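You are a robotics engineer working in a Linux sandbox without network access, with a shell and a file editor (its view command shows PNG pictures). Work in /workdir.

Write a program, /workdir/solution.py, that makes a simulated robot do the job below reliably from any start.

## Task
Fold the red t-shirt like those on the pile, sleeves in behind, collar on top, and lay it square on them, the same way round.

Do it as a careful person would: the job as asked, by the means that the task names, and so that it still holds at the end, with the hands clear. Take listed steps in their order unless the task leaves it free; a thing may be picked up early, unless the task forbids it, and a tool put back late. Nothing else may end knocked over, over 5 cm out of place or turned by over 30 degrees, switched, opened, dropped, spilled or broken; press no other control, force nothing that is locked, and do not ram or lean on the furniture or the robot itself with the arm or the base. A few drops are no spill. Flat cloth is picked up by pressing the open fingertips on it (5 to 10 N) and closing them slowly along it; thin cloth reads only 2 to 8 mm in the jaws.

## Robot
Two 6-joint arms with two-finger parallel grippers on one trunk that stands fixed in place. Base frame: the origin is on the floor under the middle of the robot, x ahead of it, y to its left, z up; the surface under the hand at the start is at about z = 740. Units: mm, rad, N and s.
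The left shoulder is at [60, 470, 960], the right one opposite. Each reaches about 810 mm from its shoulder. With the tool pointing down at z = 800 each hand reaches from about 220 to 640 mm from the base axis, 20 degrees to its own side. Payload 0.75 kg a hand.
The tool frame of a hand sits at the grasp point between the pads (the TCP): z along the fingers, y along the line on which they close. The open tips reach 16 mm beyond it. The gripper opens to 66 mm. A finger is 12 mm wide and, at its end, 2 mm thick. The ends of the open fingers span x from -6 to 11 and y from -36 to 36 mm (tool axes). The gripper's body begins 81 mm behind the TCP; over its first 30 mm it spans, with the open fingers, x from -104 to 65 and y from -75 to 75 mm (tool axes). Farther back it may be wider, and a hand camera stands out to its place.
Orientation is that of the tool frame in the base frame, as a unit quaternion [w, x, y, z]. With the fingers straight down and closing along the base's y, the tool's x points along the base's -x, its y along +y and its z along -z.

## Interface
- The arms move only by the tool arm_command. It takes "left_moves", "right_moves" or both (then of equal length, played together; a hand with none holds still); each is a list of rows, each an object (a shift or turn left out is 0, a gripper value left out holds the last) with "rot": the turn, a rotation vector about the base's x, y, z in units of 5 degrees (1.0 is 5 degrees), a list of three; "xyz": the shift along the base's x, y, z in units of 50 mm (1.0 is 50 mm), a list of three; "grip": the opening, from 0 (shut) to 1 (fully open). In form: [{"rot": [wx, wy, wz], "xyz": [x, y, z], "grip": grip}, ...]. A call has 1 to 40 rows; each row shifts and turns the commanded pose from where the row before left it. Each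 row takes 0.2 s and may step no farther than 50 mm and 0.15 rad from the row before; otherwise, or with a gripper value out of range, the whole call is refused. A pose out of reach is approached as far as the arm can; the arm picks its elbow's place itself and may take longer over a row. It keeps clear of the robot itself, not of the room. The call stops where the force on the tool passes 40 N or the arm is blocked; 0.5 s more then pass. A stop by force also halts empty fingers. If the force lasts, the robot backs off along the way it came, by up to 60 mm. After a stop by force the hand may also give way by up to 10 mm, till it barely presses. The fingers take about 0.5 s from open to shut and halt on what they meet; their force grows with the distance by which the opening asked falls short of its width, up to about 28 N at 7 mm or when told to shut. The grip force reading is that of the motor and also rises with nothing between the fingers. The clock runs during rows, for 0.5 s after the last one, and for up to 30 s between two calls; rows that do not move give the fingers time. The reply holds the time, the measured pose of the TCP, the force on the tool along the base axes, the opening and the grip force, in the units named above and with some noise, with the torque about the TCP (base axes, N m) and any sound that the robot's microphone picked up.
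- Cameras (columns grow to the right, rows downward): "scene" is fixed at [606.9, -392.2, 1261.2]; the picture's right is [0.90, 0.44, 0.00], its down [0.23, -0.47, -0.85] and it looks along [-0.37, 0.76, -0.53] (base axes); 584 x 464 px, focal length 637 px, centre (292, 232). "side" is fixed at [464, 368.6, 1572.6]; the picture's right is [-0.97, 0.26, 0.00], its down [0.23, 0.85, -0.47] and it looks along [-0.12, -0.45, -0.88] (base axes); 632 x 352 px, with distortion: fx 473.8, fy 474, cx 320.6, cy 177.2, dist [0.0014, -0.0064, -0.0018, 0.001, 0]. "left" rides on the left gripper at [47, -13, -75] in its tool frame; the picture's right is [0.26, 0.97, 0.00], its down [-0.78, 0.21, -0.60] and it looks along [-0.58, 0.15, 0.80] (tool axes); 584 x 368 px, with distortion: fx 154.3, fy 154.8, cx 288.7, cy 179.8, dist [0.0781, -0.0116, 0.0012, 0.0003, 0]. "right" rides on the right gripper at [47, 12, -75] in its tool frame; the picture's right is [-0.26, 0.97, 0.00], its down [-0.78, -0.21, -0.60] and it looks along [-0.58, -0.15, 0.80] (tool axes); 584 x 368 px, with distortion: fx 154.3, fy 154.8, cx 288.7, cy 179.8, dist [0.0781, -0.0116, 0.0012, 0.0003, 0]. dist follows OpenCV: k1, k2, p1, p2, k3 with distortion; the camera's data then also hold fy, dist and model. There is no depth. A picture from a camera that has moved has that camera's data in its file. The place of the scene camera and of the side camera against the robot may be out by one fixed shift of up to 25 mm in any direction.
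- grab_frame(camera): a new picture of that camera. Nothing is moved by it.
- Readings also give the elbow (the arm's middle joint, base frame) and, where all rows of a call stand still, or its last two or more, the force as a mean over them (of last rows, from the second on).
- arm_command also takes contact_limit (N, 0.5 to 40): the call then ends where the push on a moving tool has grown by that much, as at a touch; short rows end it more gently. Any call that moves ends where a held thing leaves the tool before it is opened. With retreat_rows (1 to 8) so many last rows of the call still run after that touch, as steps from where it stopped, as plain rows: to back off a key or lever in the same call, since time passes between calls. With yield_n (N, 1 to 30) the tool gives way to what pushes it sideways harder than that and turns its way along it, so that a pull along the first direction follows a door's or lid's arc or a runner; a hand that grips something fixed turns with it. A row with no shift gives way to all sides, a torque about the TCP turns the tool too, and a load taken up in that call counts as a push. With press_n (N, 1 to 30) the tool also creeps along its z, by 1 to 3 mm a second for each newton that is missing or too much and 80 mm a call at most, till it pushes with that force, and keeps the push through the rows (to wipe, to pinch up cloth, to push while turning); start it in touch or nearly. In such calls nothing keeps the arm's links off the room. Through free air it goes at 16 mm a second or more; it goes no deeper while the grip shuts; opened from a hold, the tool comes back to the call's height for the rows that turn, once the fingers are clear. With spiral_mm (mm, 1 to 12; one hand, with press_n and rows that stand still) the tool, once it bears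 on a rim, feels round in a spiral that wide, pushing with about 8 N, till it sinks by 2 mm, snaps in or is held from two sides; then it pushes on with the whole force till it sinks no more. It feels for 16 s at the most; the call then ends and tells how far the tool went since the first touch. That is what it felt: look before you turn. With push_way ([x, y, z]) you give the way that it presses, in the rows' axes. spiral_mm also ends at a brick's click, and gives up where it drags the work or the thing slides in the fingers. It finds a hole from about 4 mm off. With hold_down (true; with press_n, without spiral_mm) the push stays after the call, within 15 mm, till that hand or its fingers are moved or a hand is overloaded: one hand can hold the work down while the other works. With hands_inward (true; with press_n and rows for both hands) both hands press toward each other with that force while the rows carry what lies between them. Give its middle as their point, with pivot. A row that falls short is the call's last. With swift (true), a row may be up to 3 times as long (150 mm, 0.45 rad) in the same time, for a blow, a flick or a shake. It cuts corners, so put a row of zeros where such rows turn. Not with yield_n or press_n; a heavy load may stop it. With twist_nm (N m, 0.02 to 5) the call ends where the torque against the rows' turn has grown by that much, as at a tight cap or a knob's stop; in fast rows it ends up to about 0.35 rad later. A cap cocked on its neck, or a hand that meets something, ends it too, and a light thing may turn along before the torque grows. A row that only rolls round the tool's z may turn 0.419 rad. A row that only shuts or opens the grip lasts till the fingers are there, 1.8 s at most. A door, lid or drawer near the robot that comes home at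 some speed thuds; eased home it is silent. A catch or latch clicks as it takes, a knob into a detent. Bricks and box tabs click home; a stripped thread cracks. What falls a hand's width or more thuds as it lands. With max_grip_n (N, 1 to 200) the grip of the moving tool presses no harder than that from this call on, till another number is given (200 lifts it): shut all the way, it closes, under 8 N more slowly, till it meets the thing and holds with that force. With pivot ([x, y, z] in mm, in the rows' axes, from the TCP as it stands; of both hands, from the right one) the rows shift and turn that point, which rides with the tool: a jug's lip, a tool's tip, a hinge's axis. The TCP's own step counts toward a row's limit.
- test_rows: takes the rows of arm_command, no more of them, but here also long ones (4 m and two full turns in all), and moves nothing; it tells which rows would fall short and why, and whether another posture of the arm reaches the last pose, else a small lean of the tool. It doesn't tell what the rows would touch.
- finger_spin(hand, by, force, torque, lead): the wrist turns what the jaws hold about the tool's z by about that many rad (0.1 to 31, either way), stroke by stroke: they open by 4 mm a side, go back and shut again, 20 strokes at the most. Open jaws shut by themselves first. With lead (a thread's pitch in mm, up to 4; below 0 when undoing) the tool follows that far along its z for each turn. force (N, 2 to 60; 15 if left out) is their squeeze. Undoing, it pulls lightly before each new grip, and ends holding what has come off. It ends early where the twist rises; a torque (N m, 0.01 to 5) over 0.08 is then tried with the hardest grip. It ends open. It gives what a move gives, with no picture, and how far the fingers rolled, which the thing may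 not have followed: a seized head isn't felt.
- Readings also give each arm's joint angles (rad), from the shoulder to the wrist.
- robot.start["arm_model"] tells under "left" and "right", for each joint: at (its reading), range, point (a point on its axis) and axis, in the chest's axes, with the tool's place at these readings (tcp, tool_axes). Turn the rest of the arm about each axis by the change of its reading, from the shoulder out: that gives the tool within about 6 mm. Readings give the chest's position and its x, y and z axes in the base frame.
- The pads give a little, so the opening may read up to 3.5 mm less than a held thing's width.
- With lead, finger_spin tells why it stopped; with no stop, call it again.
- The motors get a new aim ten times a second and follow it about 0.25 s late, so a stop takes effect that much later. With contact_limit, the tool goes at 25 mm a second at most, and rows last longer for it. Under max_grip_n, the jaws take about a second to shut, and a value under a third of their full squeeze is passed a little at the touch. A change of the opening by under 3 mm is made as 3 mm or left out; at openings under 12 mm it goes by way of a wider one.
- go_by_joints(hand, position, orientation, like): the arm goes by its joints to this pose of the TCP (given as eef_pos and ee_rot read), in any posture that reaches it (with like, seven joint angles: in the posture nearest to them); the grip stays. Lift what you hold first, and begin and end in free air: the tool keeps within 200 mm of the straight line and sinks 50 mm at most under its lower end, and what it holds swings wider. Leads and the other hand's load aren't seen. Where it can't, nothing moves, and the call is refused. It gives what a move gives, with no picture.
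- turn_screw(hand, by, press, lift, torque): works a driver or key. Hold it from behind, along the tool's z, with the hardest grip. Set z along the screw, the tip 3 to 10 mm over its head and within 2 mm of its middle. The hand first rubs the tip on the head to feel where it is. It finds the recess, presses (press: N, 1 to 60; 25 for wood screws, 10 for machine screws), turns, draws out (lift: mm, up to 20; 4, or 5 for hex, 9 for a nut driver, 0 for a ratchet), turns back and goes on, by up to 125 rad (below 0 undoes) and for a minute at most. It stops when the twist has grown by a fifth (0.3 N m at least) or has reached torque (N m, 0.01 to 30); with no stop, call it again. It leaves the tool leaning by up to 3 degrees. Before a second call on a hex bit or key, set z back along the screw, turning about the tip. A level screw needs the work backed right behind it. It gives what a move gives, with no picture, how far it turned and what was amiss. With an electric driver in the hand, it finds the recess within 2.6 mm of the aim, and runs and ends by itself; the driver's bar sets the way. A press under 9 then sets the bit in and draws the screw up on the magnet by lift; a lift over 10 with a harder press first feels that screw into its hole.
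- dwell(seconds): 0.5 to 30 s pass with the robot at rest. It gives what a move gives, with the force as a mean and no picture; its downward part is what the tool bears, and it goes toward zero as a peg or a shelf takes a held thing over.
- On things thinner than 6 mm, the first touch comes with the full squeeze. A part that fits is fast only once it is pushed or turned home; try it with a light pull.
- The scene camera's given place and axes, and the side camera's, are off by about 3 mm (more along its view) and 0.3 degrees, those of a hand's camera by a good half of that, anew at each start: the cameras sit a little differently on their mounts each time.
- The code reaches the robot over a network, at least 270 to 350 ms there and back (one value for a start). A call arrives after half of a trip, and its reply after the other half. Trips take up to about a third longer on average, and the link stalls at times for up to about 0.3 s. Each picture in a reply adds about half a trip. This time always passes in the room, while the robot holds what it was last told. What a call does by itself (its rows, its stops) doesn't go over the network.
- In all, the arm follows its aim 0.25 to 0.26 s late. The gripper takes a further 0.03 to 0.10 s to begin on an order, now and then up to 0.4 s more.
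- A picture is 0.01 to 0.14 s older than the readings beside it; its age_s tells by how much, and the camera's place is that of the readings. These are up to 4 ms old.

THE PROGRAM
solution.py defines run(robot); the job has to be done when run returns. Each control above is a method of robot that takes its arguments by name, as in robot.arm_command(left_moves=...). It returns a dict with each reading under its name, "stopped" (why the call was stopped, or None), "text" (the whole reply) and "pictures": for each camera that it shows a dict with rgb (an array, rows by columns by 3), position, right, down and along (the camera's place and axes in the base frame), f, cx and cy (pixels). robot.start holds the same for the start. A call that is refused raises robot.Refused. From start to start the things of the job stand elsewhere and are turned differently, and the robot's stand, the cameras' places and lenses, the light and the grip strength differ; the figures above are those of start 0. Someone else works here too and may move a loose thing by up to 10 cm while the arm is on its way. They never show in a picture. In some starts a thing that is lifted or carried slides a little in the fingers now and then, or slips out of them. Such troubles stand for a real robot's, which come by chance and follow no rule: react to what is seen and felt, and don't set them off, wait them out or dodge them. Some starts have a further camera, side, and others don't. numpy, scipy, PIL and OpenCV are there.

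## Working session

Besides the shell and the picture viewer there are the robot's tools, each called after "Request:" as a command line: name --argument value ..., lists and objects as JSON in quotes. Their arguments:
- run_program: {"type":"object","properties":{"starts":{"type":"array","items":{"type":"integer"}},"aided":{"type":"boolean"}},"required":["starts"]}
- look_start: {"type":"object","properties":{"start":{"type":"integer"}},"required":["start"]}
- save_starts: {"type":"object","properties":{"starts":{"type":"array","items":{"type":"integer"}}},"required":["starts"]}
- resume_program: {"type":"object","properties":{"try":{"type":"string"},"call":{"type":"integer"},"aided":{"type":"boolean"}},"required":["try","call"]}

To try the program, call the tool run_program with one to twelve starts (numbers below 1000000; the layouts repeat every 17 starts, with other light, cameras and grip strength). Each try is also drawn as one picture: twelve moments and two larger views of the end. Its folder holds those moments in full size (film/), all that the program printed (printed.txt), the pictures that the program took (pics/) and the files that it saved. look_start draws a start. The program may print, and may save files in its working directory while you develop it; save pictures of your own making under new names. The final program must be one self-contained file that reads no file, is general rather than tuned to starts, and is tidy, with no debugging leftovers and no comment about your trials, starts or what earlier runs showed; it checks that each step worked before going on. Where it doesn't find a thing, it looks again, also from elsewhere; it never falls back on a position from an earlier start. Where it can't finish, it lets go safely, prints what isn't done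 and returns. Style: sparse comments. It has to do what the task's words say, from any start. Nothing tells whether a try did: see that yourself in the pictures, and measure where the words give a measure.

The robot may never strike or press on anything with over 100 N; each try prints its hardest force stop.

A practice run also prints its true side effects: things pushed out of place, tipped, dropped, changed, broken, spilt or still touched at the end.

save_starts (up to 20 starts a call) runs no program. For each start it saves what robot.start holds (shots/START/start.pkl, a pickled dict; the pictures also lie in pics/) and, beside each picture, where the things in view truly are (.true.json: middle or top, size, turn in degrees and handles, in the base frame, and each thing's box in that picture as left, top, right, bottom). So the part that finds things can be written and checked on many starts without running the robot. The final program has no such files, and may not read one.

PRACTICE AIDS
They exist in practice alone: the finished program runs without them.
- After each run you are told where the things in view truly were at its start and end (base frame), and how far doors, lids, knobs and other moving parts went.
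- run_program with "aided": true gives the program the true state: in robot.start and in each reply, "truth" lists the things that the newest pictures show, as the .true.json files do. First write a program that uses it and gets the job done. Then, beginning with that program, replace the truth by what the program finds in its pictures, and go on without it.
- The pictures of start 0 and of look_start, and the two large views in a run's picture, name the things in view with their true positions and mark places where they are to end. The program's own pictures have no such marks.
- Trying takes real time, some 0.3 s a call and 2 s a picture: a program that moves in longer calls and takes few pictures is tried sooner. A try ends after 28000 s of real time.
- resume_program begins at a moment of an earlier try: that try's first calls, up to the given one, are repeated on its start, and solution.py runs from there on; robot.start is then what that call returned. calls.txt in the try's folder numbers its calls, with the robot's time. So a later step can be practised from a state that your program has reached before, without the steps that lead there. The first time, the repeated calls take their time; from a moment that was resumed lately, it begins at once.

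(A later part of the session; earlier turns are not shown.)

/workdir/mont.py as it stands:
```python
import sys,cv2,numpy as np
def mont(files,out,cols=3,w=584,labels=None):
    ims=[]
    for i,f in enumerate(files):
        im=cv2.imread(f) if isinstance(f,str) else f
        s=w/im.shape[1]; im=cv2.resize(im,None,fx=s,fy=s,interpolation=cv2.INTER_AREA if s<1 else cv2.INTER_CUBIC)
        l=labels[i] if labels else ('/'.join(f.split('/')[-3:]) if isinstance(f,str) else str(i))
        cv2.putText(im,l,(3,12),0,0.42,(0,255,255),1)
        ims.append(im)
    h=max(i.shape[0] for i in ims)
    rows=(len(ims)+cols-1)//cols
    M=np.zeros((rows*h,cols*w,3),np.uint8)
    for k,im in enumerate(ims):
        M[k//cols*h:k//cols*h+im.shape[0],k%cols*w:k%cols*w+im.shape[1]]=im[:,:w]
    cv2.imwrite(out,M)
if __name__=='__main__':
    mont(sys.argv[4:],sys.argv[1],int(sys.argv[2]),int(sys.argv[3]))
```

View /workdir/v/a.png

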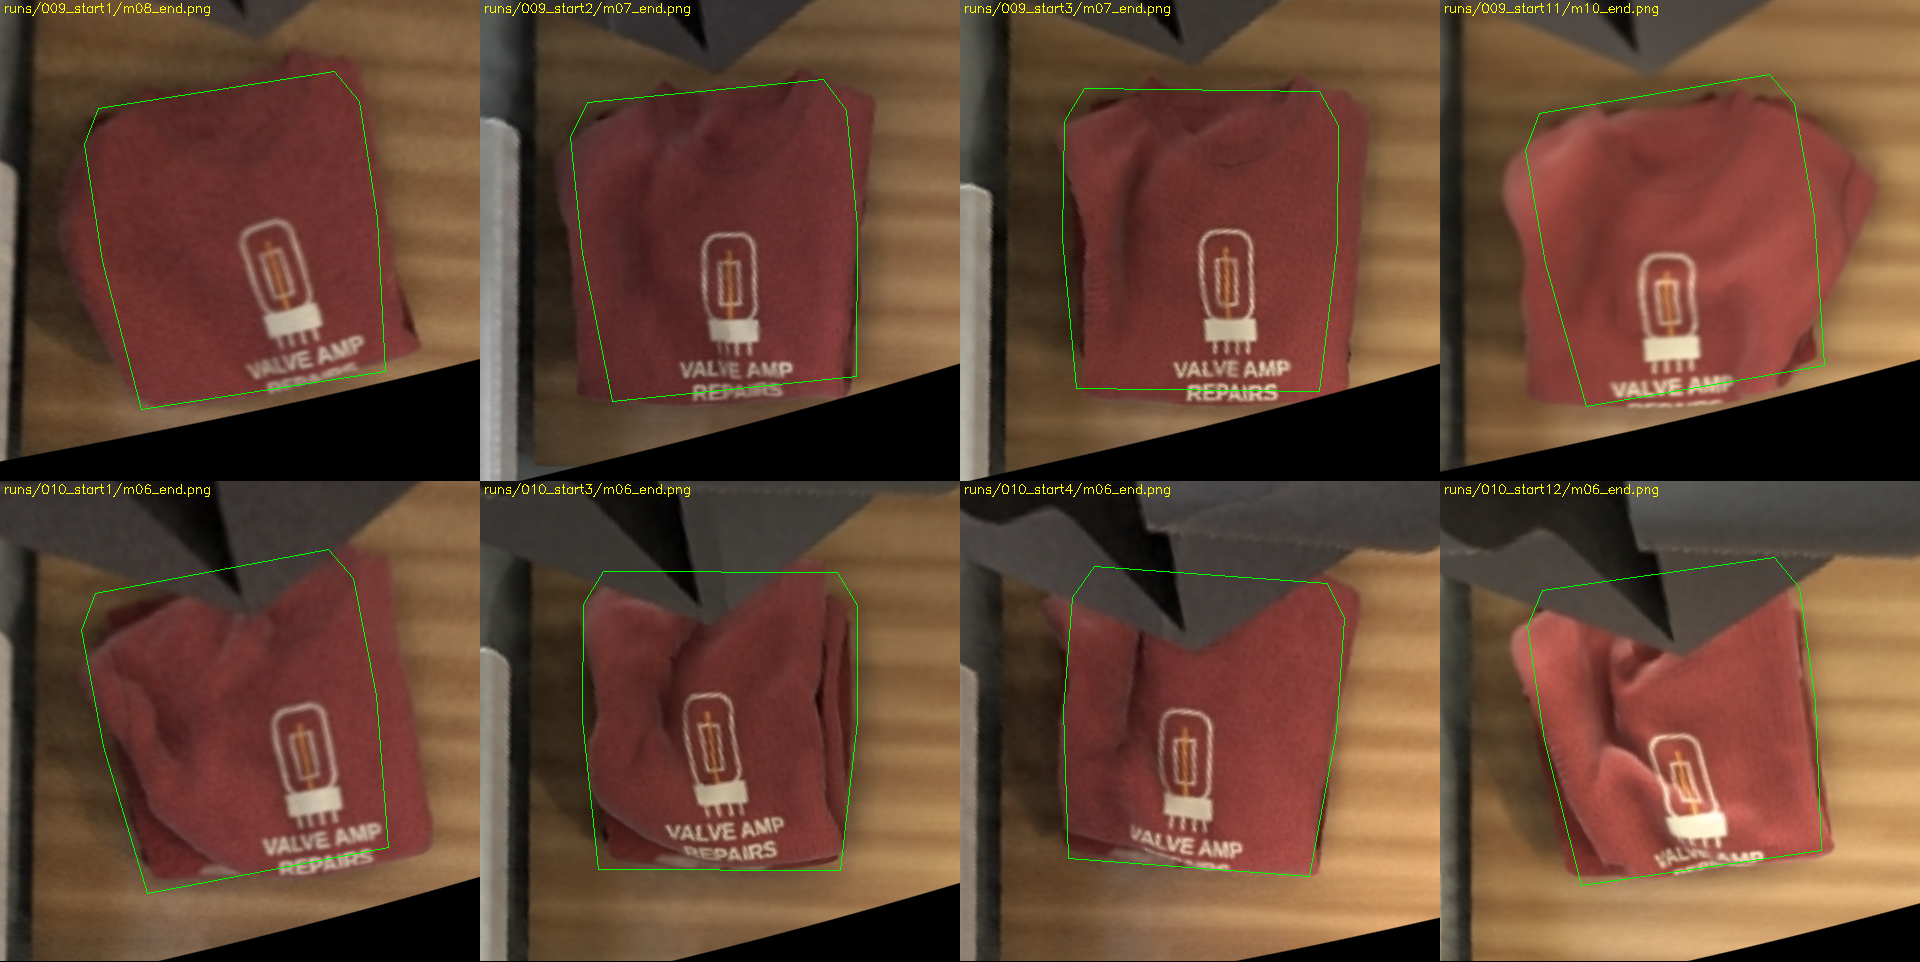

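View /workdir/runs/010_start3/film.png

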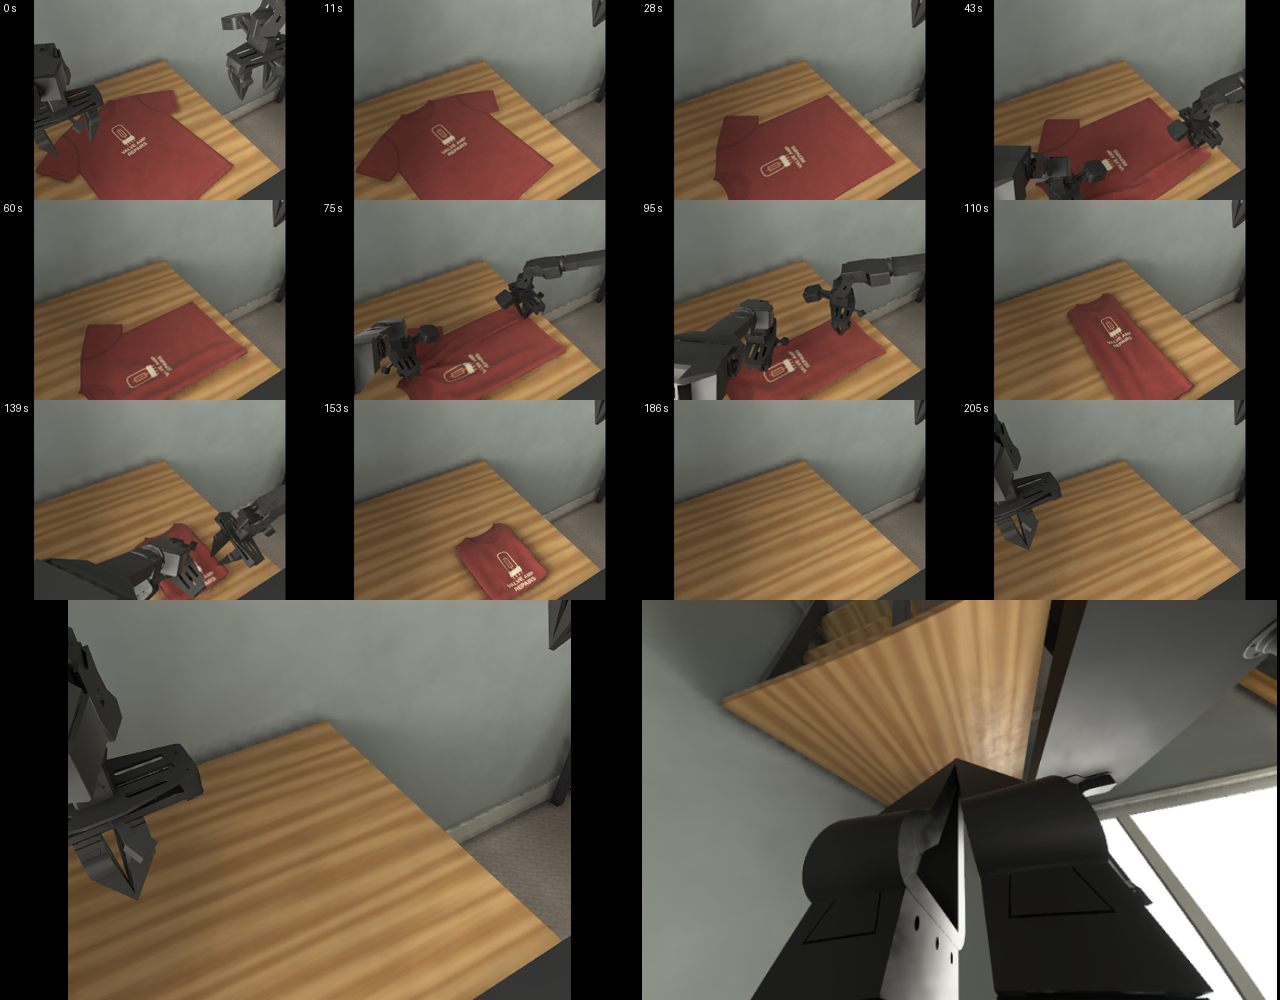

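```bash
cd /workdir; for s in 0 3 12 1; do echo == $s; grep -B3 -A2 -m1 fold_across runs/010_start$s/log.txt | cut -c1-200| sed 's/real=[0-9]* //; s/  */ /g'; done; grep -A8 -m1 "held thing" runs/010_start8/log.txt | cut -c1-280| sed 's/real=[0-9]* //; s/  */ /g'; for s in 0 1 2 3 4 5 6 7 8 9 11 12; do grep -B1 "fold_side" runs/010_start$s/log.txt | grep pinch | sed 's/.*Fz [-0-9.]* w \([0-9. ]*\)| r.*w \(.*\)/\1 \2/' | tr '\n' '|'; grep -c pinch runs/010_start$s/log.txt; done
```

```text
== 0
 pinch t=107.2 | l [469.1 109.6 829.5] e[-1.2 2.5 4.5] Fz 2.6 w 55.4 0.0 | r [460.3 12.5 828.8] e[-3.7 -3.9 3.8] Fz 0.8 w 55.8 0.1
 pinch t=108.9 | l [470.2 108.7 759. ] e[-0.1 1.6 9. ] Fz 7.1 w 55.8 0.3 | r [463.7 18.7 769.9] e[-0.3 2.3 19.9] Fz 11.8 w 55.8 0.0
 pinch t=117.5 | l [471.1 107.5 758.6] e[0.8 0.4 8.6] Fz 8.2 w 7.3 17.8 | r [461.4 19.9 767.2] e[-2.6 3.5 17.2] Fz 9.2 w 4.0 5.9
 fold_across t=120.6 | l [584.2 91.9 998.3] e[-0.8 4.4 -3.7] Fz -0.8 w 6.6 16.2 | r [583. -5.3 978.7] e[ -2. 2.2 -23.3] Fz 1.1 w 3.6 4.3
 fold_across t=124.2 | l [296.1 89. 799.5] e[1.1 1.5 7.5] Fz 1.5 w 6.6 15.4 | r [296.7 -7.4 805.8] e[ 1.7 0.1 13.8] Fz 1.6 w 3.3 4.6
 let_go t=125.9 | l [295.5 90.2 798.1] e[0.5 2.7 5.1] Fz 1.9 w 26.4 0.0 | r [294.8 -7.4 804.4] e[-0.2 0.1 11.4] Fz 1.8 w 26.4 0.1
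== 3
 pinch t=116.9 | l [465.1 104.7 831.6] e[0.5 0.6 6.6] Fz 1.1 w 55.9 0.1 | r [460.2 10.6 826.4] e[-3.4 -6.9 1.4] Fz 1.7 w 55.9 0.0
 pinch t=118.5 | l [465.2 103.6 759. ] e[ 0.6 -0.5 9. ] Fz 4.1 w 55.9 0.1 | r [462.8 13.9 760.4] e[-0.8 -3.6 10.4] Fz 7.3 w 56.2 0.1
 pinch t=131.3 | l [466.9 102.9 758.3] e[ 2.3 -1.2 8.3] Fz 8.9 w 6.5 15.9 | r [463.2 16.1 760. ] e[-0.4 -1.4 10. ] Fz 8.9 w 6.8 19.9
 fold_across t=135.6 | l [298. 85.5 799.5] e[3. 0.2 7.5] Fz 1.8 w 6.1 14.7 | r [294.7 -9.3 796.1] e[-0.3 -4. 4.1] Fz 1.5 w 6.5 18.4
 let_go t=137.2 | l [297.1 86. 797.9] e[2.1 0.7 4.9] Fz 1.7 w 26.2 0.1 | r [293.3 -10.5 793.9] e[-1.7 -5.2 0.9] Fz 1.2 w 25.5 0.0
 let_go t=138.9 | l [293.9 91.1 851.4] e[ -1.1 5.8 -11.6] Fz -4.2 w 26.2 0.1 | r [291. -15.6 843.6] e[ -4. -10.3 -19.4] Fz -3.3 w 25.5 0.1
== 12
 pinch t=109.0 | l [473.2 107.9 833.9] e[-0.8 3.5 8.9] Fz 1.7 w 44.1 0.0 | r [474.9 10.2 824.6] e[-5.3 -6.8 -0.4] Fz 0.3 w 43.8 0.0
 pinch t=110.7 | l [473. 106.5 762. ] e[-1. 2.1 12. ] Fz 1.1 w 44.1 0.0 | r [475.7 11.9 757.7] e[-4.5 -5.1 7.7] Fz 1.8 w 43.8 0.0
 pinch t=119.0 | l [474.3 104.1 756.7] e[ 0.3 -0.3 6.7] Fz 8.2 w 2.1 13.2 | r [477.9 13.8 754.8] e[-2.3 -3.2 4.8] Fz 8.0 w 8.4 8.0
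 fold_across t=121.9 | l [581.8 87.3 986.1] e[ -3.2 1.5 -15.9] Fz -1.4 w 2.1 13.5 | r [579. -4.7 968.9] e[ -6. 1.1 -33.1] Fz 0.3 w 7.8 5.4
 fold_across t=125.5 | l [295.9 85. 795.8] e[ 0.9 -0.8 3.8] Fz 2.5 w 2.1 14.3 | r [293.2 -9.8 795.7] e[-1.8 -4. 3.7] Fz 1.1 w 7.2 4.6
 let_go t=127.2 | l [295. 85.9 794.9] e[0. 0.1 1.9] Fz 1.0 w 26.1 0.2 | r [292.5 -10.9 794.4] e[-2.5 -5.1 1.4] Fz 1.6 w 26.4 0.2
== 1
 pinch t=100.1 | l [456.6 100.9 829.9] e[-2.9 6.4 4.9] Fz 1.5 w 56.0 0.1 | r [454.7 17.3 826.6] e[-3.3 -9.3 1.6] Fz 2.5 w 56.0 0.0
 pinch t=101.7 | l [458.1 98.9 756.2] e[-1.4 4.4 6.2] Fz 2.2 w 56.0 0.1 | r [455.8 19.4 758.2] e[-2.2 -7.2 8.2] Fz 6.6 w 56.0 0.1
 pinch t=105.5 | l [459.5 97.4 750.6] e[-0. 2.9 0.6] Fz 8.4 w 3.2 33.5 | r [457.6 21.7 757.8] e[-0.4 -4.9 7.8] Fz 8.1 w 5.6 20.5
 fold_across t=108.8 | l [581.1 76.3 987.9] e[ -3.9 0.4 -14.1] Fz -1.5 w 3.2 32.8 | r [578.1 2.8 970.9] e[ -6.9 -1.3 -31.1] Fz -1.3 w 4.8 33.1
 fold_across t=112.4 | l [295.5 77.3 791.4] e[ 0.5 1.4 -0.6] Fz 0.8 w 3.2 33.2 | r [295.5 -1.5 796.6] e[ 0.5 -5.6 4.6] Fz 1.2 w 4.8 33.0
 let_go t=114.0 | l [295.7 79.3 789.7] e[ 0.7 3.4 -3.3] Fz 0.9 w 26.2 0.1 | r [294.4 -2.9 794.1] e[-0.6 -7. 1.1] Fz 0.5 w 25.6 0.1
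 pinch t=113.1 stopped in row 4 (right hand): the held thing left the tool; the commanded pose is now the measured one | l [400.7 80. 763.1] e[ 0.6 -2.3 13.1] Fz 4.2 w 10.5 4.1 | r [409.3 -35.1 761.4] e[ 3.2 -0. 11.4] Fz 5.0 w 9.4 3.4
 roll_across t=115.8 | l [495. 86.9 852.3] e[-1.9 -2.3 -2.7] Fz -0.6 w 9.4 2.2 | r [504.4 -30. 860.9] e[1.4 2.2 5.9] Fz -0.6 w 11.3 0.0
 roll_across t=118.4 | l [392.9 87.1 774.5] e[ 0.9 3.2 -9.5] Fz -2.8 w 9.8 2.0 | r [399.4 -41.1 772.9] e[ 1.2 -3.6 -11.1] Fz -2.7 w 10.9 0.1
 let_go t=120.0 | l [392. 86.6 774.3] e[ -0. 2.7 -10.7] Fz -2.5 w 25.7 0.0 | r [398.6 -40.7 773.5] e[ 0.4 -3.2 -11.5] Fz -1.7 w 26.1 0.0
 let_go t=121.7 | l [392. 86. 842.] e[ -0. 2.1 -13. ] Fz -2.9 w 25.7 0.0 | r [398. -41.1 839.2] e[ -0.2 -3.6 -15.8] Fz -3.6 w 26.1 0.1
 shoot t=128.3 | l [ 435.1 415.9 1135.5] e[ 5.1 -4.1 5.5] Fz -4.2 w 0.0 25.8 | r [ 409.5 -243.1 1127. ] e[ 9.5 6.9 -3. ] Fz -2.7 w 0.0 25.1
SHIRT look 3 [495.9 25.2 -4.1 105.8 90.1 89.1 111.9 86.7 85.4 76. ] [0.99, 1.0, 3.0] (array([552.1, 28.3, -1.5]), np.float64(89.87419303384641)) table [ 186.3 878.2 -197.7 742.7 -0.2]
 TRUTH {'name': 'red t-shirt', 'centre': [549.0, 28.0, 749.0], 'corners': [[379.0, 123.0, 763.0], [367.0, -51.0, 755.0], [742.0, -78.0, 746.0], [741.0, 127.0, 742.0]], 'top_z': 787.0, 'own_corners': [[442.0, 82.0, 743.0], [334.0, 15.0, 741.0], [665.0, 54.0, 745.0], [658.0, -28.0
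 TRUTH {'name': 'folded red t-shirt', 'centre': [398.0, 556.0, 771.0], 'yaw': -89.0}
3.6 28.1  2.0 28.0|3.3 18.6  3.3 23.3|9
3.2 23.5  3.2 22.0|3.0 28.3  3.2 22.8|9
3.4 21.2  3.4 22.6|3.9 22.4  3.1 24.0|9
3.4 26.8  8.4 3.2|3.8 26.0  8.4 3.4|9
3.2 30.2  2.9 28.6|3.6 19.9  3.2 21.9|9
3.8 26.2  3.1 29.2|4.2 30.2  3.3 20.7|9
3.5 25.3  3.1 26.1|3.1 26.1  3.5 21.8|9
3.5 26.6  3.5 26.1|4.7 24.3  3.5 29.2|12
3.5 23.8  3.9 23.4|5.1 27.8  3.1 30.6|12
7.6 2.6  4.0 17.4|3.9 18.3  3.9 23.9|12
4.0 21.9  2.2 21.7|7.4 3.4  3.4 22.0|12
3.3 23.3  3.3 23.4|8.4 2.3  3.3 23.3|9
```

```bash
cd /workdir; ls runs/010_start0/film; python3 - <<'E'
from mont import mont
import glob
fs=sorted(glob.glob('runs/010_start0/film/*'))[6:10]
S=sorted(glob.glob('runs/010_start0/pics/*scene.png'));fs+=S[6:8]
mont(fs,'v/a.png',3,600)
E
```

```text
00_0s.png
01_11s.png
02_24s.png
03_43s.png
04_56s.png
05_74s.png
06_85s.png
07_100s.png
08_124s.png
09_142s.png
10_169s.png
11_188s.png
```

View /workdir/v/a.png

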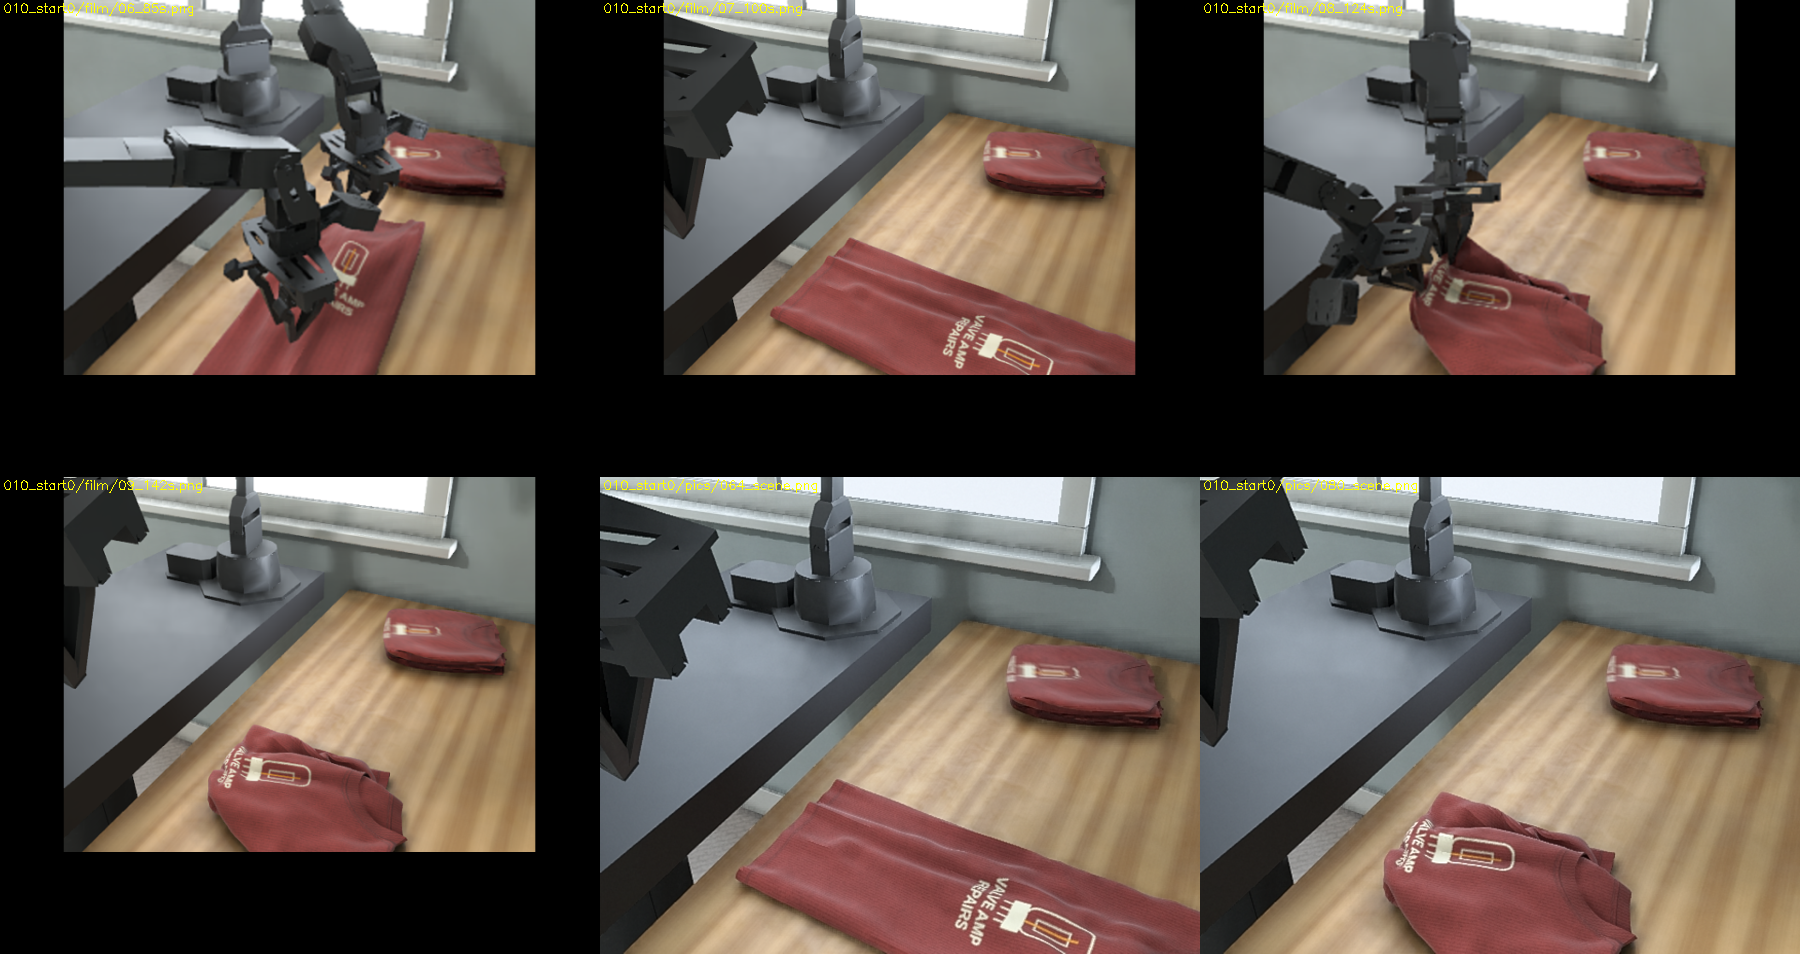

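```bash
cd /workdir && ls && cat mk.sh && wc -l p_*.py var.py && cat p_head.py p_arms.py p_dbg.py var.py
```

```text
__pycache__
base.py
cal0.py
common.py
crop.py
dry.py
e1.py
e2.py
e3.py
e4.py
e5.py
hang.py
kin.py
log.txt
mk.sh
mont.py
old_job_009.py
p_arms.py
p_dbg.py
p_eyes.py
p_head.py
p_job.py
p_seg.py
p_shape.py
p_view.py
pics
pk
res.py
runs
seg0.py
shots
side.py
solution.py
st0.py
stage.py
start0
t_cal.py
t_cal2.py
t_cal3.py
t_cal4.py
t_cal5.py
t_fold.py
t_foot.py
t_per.py
t_pile.py
t_seg.py
tops.py
tr.py
v
var.py
vis.py
#!/bin/bash
cat p_head.py p_seg.py p_view.py p_shape.py p_eyes.py p_arms.py p_dbg.py var.py p_job.py > solution.py
python3 -m py_compile solution.py
  103 p_arms.py
   51 p_dbg.py
   79 p_eyes.py
   34 p_head.py
  309 p_job.py
   42 p_seg.py
   83 p_shape.py
  115 p_view.py
    7 var.py
  823 total
import cv2
import numpy as np
from scipy.spatial.transform import Rotation as Rot, Slerp

TABLE = 740.
HANDS = ('left', 'right')
UP = np.array([0., 0., 1.])


def way(deg):
    return np.array([np.cos(np.radians(deg)), np.sin(np.radians(deg))])


def heading(d):
    return np.degrees(np.arctan2(d[1], d[0]))


def wrap(deg):
    return (deg + 180) % 360 - 180


def at(p, z):
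    return np.array([p[0], p[1], z], float)


def to_base(points, pose):
    """pose is x, y, heading; points are (along, to the left)."""
    return np.asarray(points, float) @ np.array([way(pose[2]), way(pose[2] + 90)]) + pose[:2]


def to_own(points, pose):
    return (np.asarray(points, float) - pose[:2]) @ np.array([way(pose[2]), way(pose[2] + 90)]).T


SHOULDER = {'left': np.array([60., 470., 960.]), 'right': np.array([60., -470., 960.])}
SIDE = {'left': 1, 'right': -1}
OPEN = 66.


class Unfinished(Exception):
    pass


def pose(p, z, yaw, lean=(0., 0.)):
    """Fingers down and closing across `yaw`; `lean` is the way that they point, in degrees."""
    return np.r_[p[0], p[1], z, yaw, lean]


def rotation(q):
    return (Rot.from_rotvec([q[5], -q[4], 0], degrees=True) * Rot.from_euler('z', q[3], degrees=True)
            * Rot.from_quat([0, 1, 0, 0]))


def stretch(hand, q):
    return np.linalg.norm(q[:3] - rotation(q).apply([0, 0, 200]) - SHOULDER[hand])


def in_reach(hand, q):
    """The pose, leaned outward as far as the arm needs it."""
    q = q.copy()
    while stretch(hand, q) > 592 and np.hypot(*q[4:]) < 50:
        q[4:] += way(heading(q[:3] - SHOULDER[hand]))
    return q


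class Arms:
    def __init__(self, robot):
        self.robot = robot
        self.reply = robot.start
        self.aim = {h: self.read(h) for h in HANDS}

    def read(self, hand, near_yaw=0.):
        turn = Rot.from_quat(np.roll(self.reply[hand + '_ee_rot'], -1))
        z = turn.apply(UP)
        lean = np.degrees(np.arctan2(np.hypot(*z[:2]), -z[2])) * way(heading(z))
        rest = turn.inv() * rotation(np.r_[0, 0, 0, near_yaw, lean])
        return np.r_[self.reply[hand + '_eef_pos'], near_yaw + rest.as_rotvec(degrees=True)[2], lean]

    def wrist(self, hand):
        """The TCP, and the axes of the link before the last joint: the readings' error is steady in these."""
        model = self.robot.start['arm_model'][hand]
        roll = self.reply[hand + '_joint angles'][-1] * np.sign(np.dot(model['axis'][-1], model['tool_axes'][2]))
        return self.read(hand)[:3], (rotation(self.read(hand)) * Rot.from_euler('z', -roll)).as_matrix().T

    def width(self, hand):
        return self.reply[hand + '_gripper_width']

    def play(self, paths, **options):
        """paths: hand -> list of (pose, opening or None). False if the robot stopped on the way."""
        for first in range(0, max(map(len, paths.values())), 40):
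            moves = {}
            for hand, path in paths.items():
                rows = moves[hand + '_moves'] = []
                for q, opening in path[first:first + 40]:
                    turn = rotation(q) * rotation(self.aim[hand]).inv()
                    rows.append({'xyz': ((q - self.aim[hand])[:3] / 50).tolist(),
                                 'rot': (turn.as_rotvec(degrees=True) / 5).tolist()})
                    if opening is not None:
                        rows[-1]['grip'] = float(opening / OPEN)
                    self.aim[hand] = q
            self.reply = self.robot.arm_command(**moves, **options)
            trace_move(self, paths)
            if self.reply.get('stopped'):
                for hand in paths:
                    self.aim[hand] = self.read(hand, self.aim[hand][3])
                return False
        return True

    def move(self, stops, speed=240., opening=None, wait=0, rest=0, **options):
        """stops: list of {hand: pose}; the hands pass them together, easing in and out."""
        lines = {h: np.array([self.aim[h]] + [in_reach(h, s[h]) for s in stops]) for h in stops[0]}
        legs = np.max([np.maximum(np.linalg.norm(d[:, :3], axis=1) / speed, np.linalg.norm(d[:, 3:], axis=1) / 40)
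                       for d in (np.diff(line, axis=0) for line in lines.values())], 0)
        clock = np.r_[0, np.cumsum(legs + 1e-4)]
        count = int(np.ceil(clock[-1] / .2)) + 2
        pace = np.minimum(np.minimum(np.arange(count), np.arange(count)[::-1]) + .5, 2)
        times = np.r_[np.zeros(wait), np.cumsum(pace) / pace.sum(), np.ones(rest)] * clock[-1]
        return self.play({h: [(np.array([np.interp(t, clock, c) for c in line.T]), opening) for t in times]
                          for h, line in lines.items()}, **options)

    def shifted(self, hands, shift):
        return {h: self.aim[h] + np.r_[shift, 0, 0, 0] for h in hands}

    def travel(self, goal, opening=None, rest=0):
        """Through free air, clear of the pile."""
        high = lambda q, z: np.r_[q[:2], max(q[2], z), q[3:]]
        stops = [{h: high(self.aim[h], TABLE + 115) for h in goal}, {h: high(goal[h], TABLE + 115) for h in goal}, goal]
        for _ in range(2):
            if self.move(stops, opening=opening, rest=rest):
                return
        raise Unfinished('the arm is blocked on its way')

    def let_go(self, hands, opening=26.):
        self.play({h: [(self.aim[h] + np.r_[0, 0, dz, 0, 0, 0], opening) for dz in (.5, 1, 1)] for h in hands})
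        self.move([self.shifted(hands, 70 * UP)])


import time,sys
np.set_printoptions(suppress=True,precision=1,linewidth=220)
def LOG(*a):
    with open('log.txt','a') as f: print(*a,file=f)
T=dict(span=120,far=680,spress=7,sgoal=(465,60,0),syaw=(0,0),press=6,op=46.,w1=(100,97),w2=(97,94),utop=448,uhem=22,f1=(150,20),f2=(135,0),taut=4,h=180,low=18,
       cut=244,xin=50,xtaut=2,xop=56.,xleast=1.5,xspeed=160,xh=262,xone=0,xlay=((505,238,38),(420,205,32),(345,140,25),(295,52,12)),roll=0,rollh=180,
       scoop=(40,-12,33,42),srows=12,sn=2,srise=6,ahead=12,endu=4,carry=40,H=100,H2=65,end=5,endlean=15,endz=36,after='',nudge=(0,-25))
T0=time.time()
STARTX={452:0,339:1,375:2,387:3,386:5,404:7,349:8,382:9,446:11,422:12,354:13,447:14,352:15,431:16}
def startno(robot):
    x,y,z=robot.start['left_eef_pos']
    if int(x)==364: return 4 if y<300 else 6
    if int(x)==452 and y<350: return 10
    return STARTX.get(int(x),-1)
def trace_start(robot):
    n=startno(robot);T.update(VAR.get(n,{}));LOG('LAYOUT',n,VAR.get(n,{}),'cams',list(robot.start['pictures']))
def trace_move(A,paths):
    r=A.reply;f=sys._getframe(2)
    while f.f_code.co_name in('move','play','travel'): f=f.f_back
    s=f"  {f.f_code.co_name:12s} t={r['clock']} real={time.time()-T0:.0f} {r.get('stopped') or ''}"
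    for h in paths:
        q=A.read(h,A.aim[h][3]);s+=f" | {h[0]} {q[:3]} e{(q-A.aim[h])[:3]} Fz {r[h+'_ft_force'][2]} w {r[h+'_gripper_width']} {r[h+'_finger_force']}"
    LOG(s)
def trace_snap(J,cams=('side','scene')):
    for c in cams:
        if c in J.robot.start['pictures']: r=J.robot.grab_frame(camera=c)
    for t in r.get('truth') or []:
        LOG('  TRUTH',{k:v for k,v in t.items() if k not in('box','lies_open','size','tilt','foot_top_z')})
_vi=View.__init__
def _vinit(s,c,p,m=None): _vi(s,c,p,m);s.rgb=np.asarray(p['rgb'])[...,::-1].copy()
View.__init__=_vinit
NP=[0]
def merged(views,polys,c,z,name,r=300,s=1.):
    if views[0] is None: return
    X,Y=np.meshgrid(np.arange(c[0]+r,c[0]-r,-s),np.arange(c[1]+r,c[1]-r,-s),indexing='ij');P=np.dstack([X,Y]).astype(float);acc=0;w=1e-9
    for v in views:
        k=v.sample(cv2.erode(cv2.dilate(v.cloth|v.bare,disc(5)),disc(7)),P,z)+1e-4*v.sample(np.ones_like(v.cloth),P,z)
        k=(k*(abs(v.origin[2]-z)/np.linalg.norm(np.dstack([P,0*X+z])-v.origin,axis=2))**12*(1 if v.camera in HANDS else .3))[...,None];acc=acc+k*v.sample(v.rgb,P,z);w=w+k
    im=(acc/w).astype('u1')
    for p in polys: cv2.polylines(im,[np.c_[(c[1]+r-p[:,1])/s,(c[0]+r-p[:,0])/s].astype('i4')],True,(0,255,0))
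    cv2.imwrite(f'm{NP[0]:02d}_{name}.png',im);NP[0]+=1
def trace_shirt(J,tag,*q):
    if J.folds==3: merged(sys._getframe(1).f_locals['views'],[shirt_outline(J.shirt,3)],J.bundle()[0],765,'f3',180,.75)
    else: merged(sys._getframe(1).f_locals['views'],[shirt_outline(J.shirt,J.folds)],J.shirt,745,f'f{J.folds}',300,1.25)
    LOG('SHIRT',tag,J.folds,J.shirt,np.round(q,2).tolist(),J.bundle() if J.folds==3 else '','table',J.eyes.table);trace_snap(J,('side',))
def trace_pile(J,pile,*q): LOG('PILE',pile,np.round(q,2).tolist())
def trace_end(J):
    V=J.shoot(J.pile_looks()[0]);J.eyes.register(V);merged(V[:1],[pile_outline(J.eyes.pile)],J.eyes.pile,797,'end',180,.75)
    J.arms.travel({'left':pose((330,330),1100,0)});trace_snap(J,('side',))


R=dict(roll=92,sgoal=(545,15,0),xin=36,far=695,span=150)
VAR={0:dict(after='nudge'),1:dict(xin=60,after='stroke',ahead=0),2:dict(xin=42,xtaut=8,ahead=25,after='nudge',nudge=(25,0)),
     3:dict(xone=1,xspeed=240,scoop=(33,-12,30,42),after='stroke'),4:dict(xin=50,xtaut=-4,H=120,H2=80),5:dict(w1=(94,92),w2=(92,90),xin=48,carry=55,after='nudge',nudge=(0,25)),
     6:dict(xin=55,xtaut=7,scoop=(47,-12,38,45),spress=10),7:dict(R,after='stroke'),8:dict(R,rollh=130,ahead=25),9:dict(R,rollh=205,xin=48,carry=55),
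     11:dict(R,roll=75,xin=28),12:dict(xin=50,xop=44.,spress=5,H=85,carry=55)}
```

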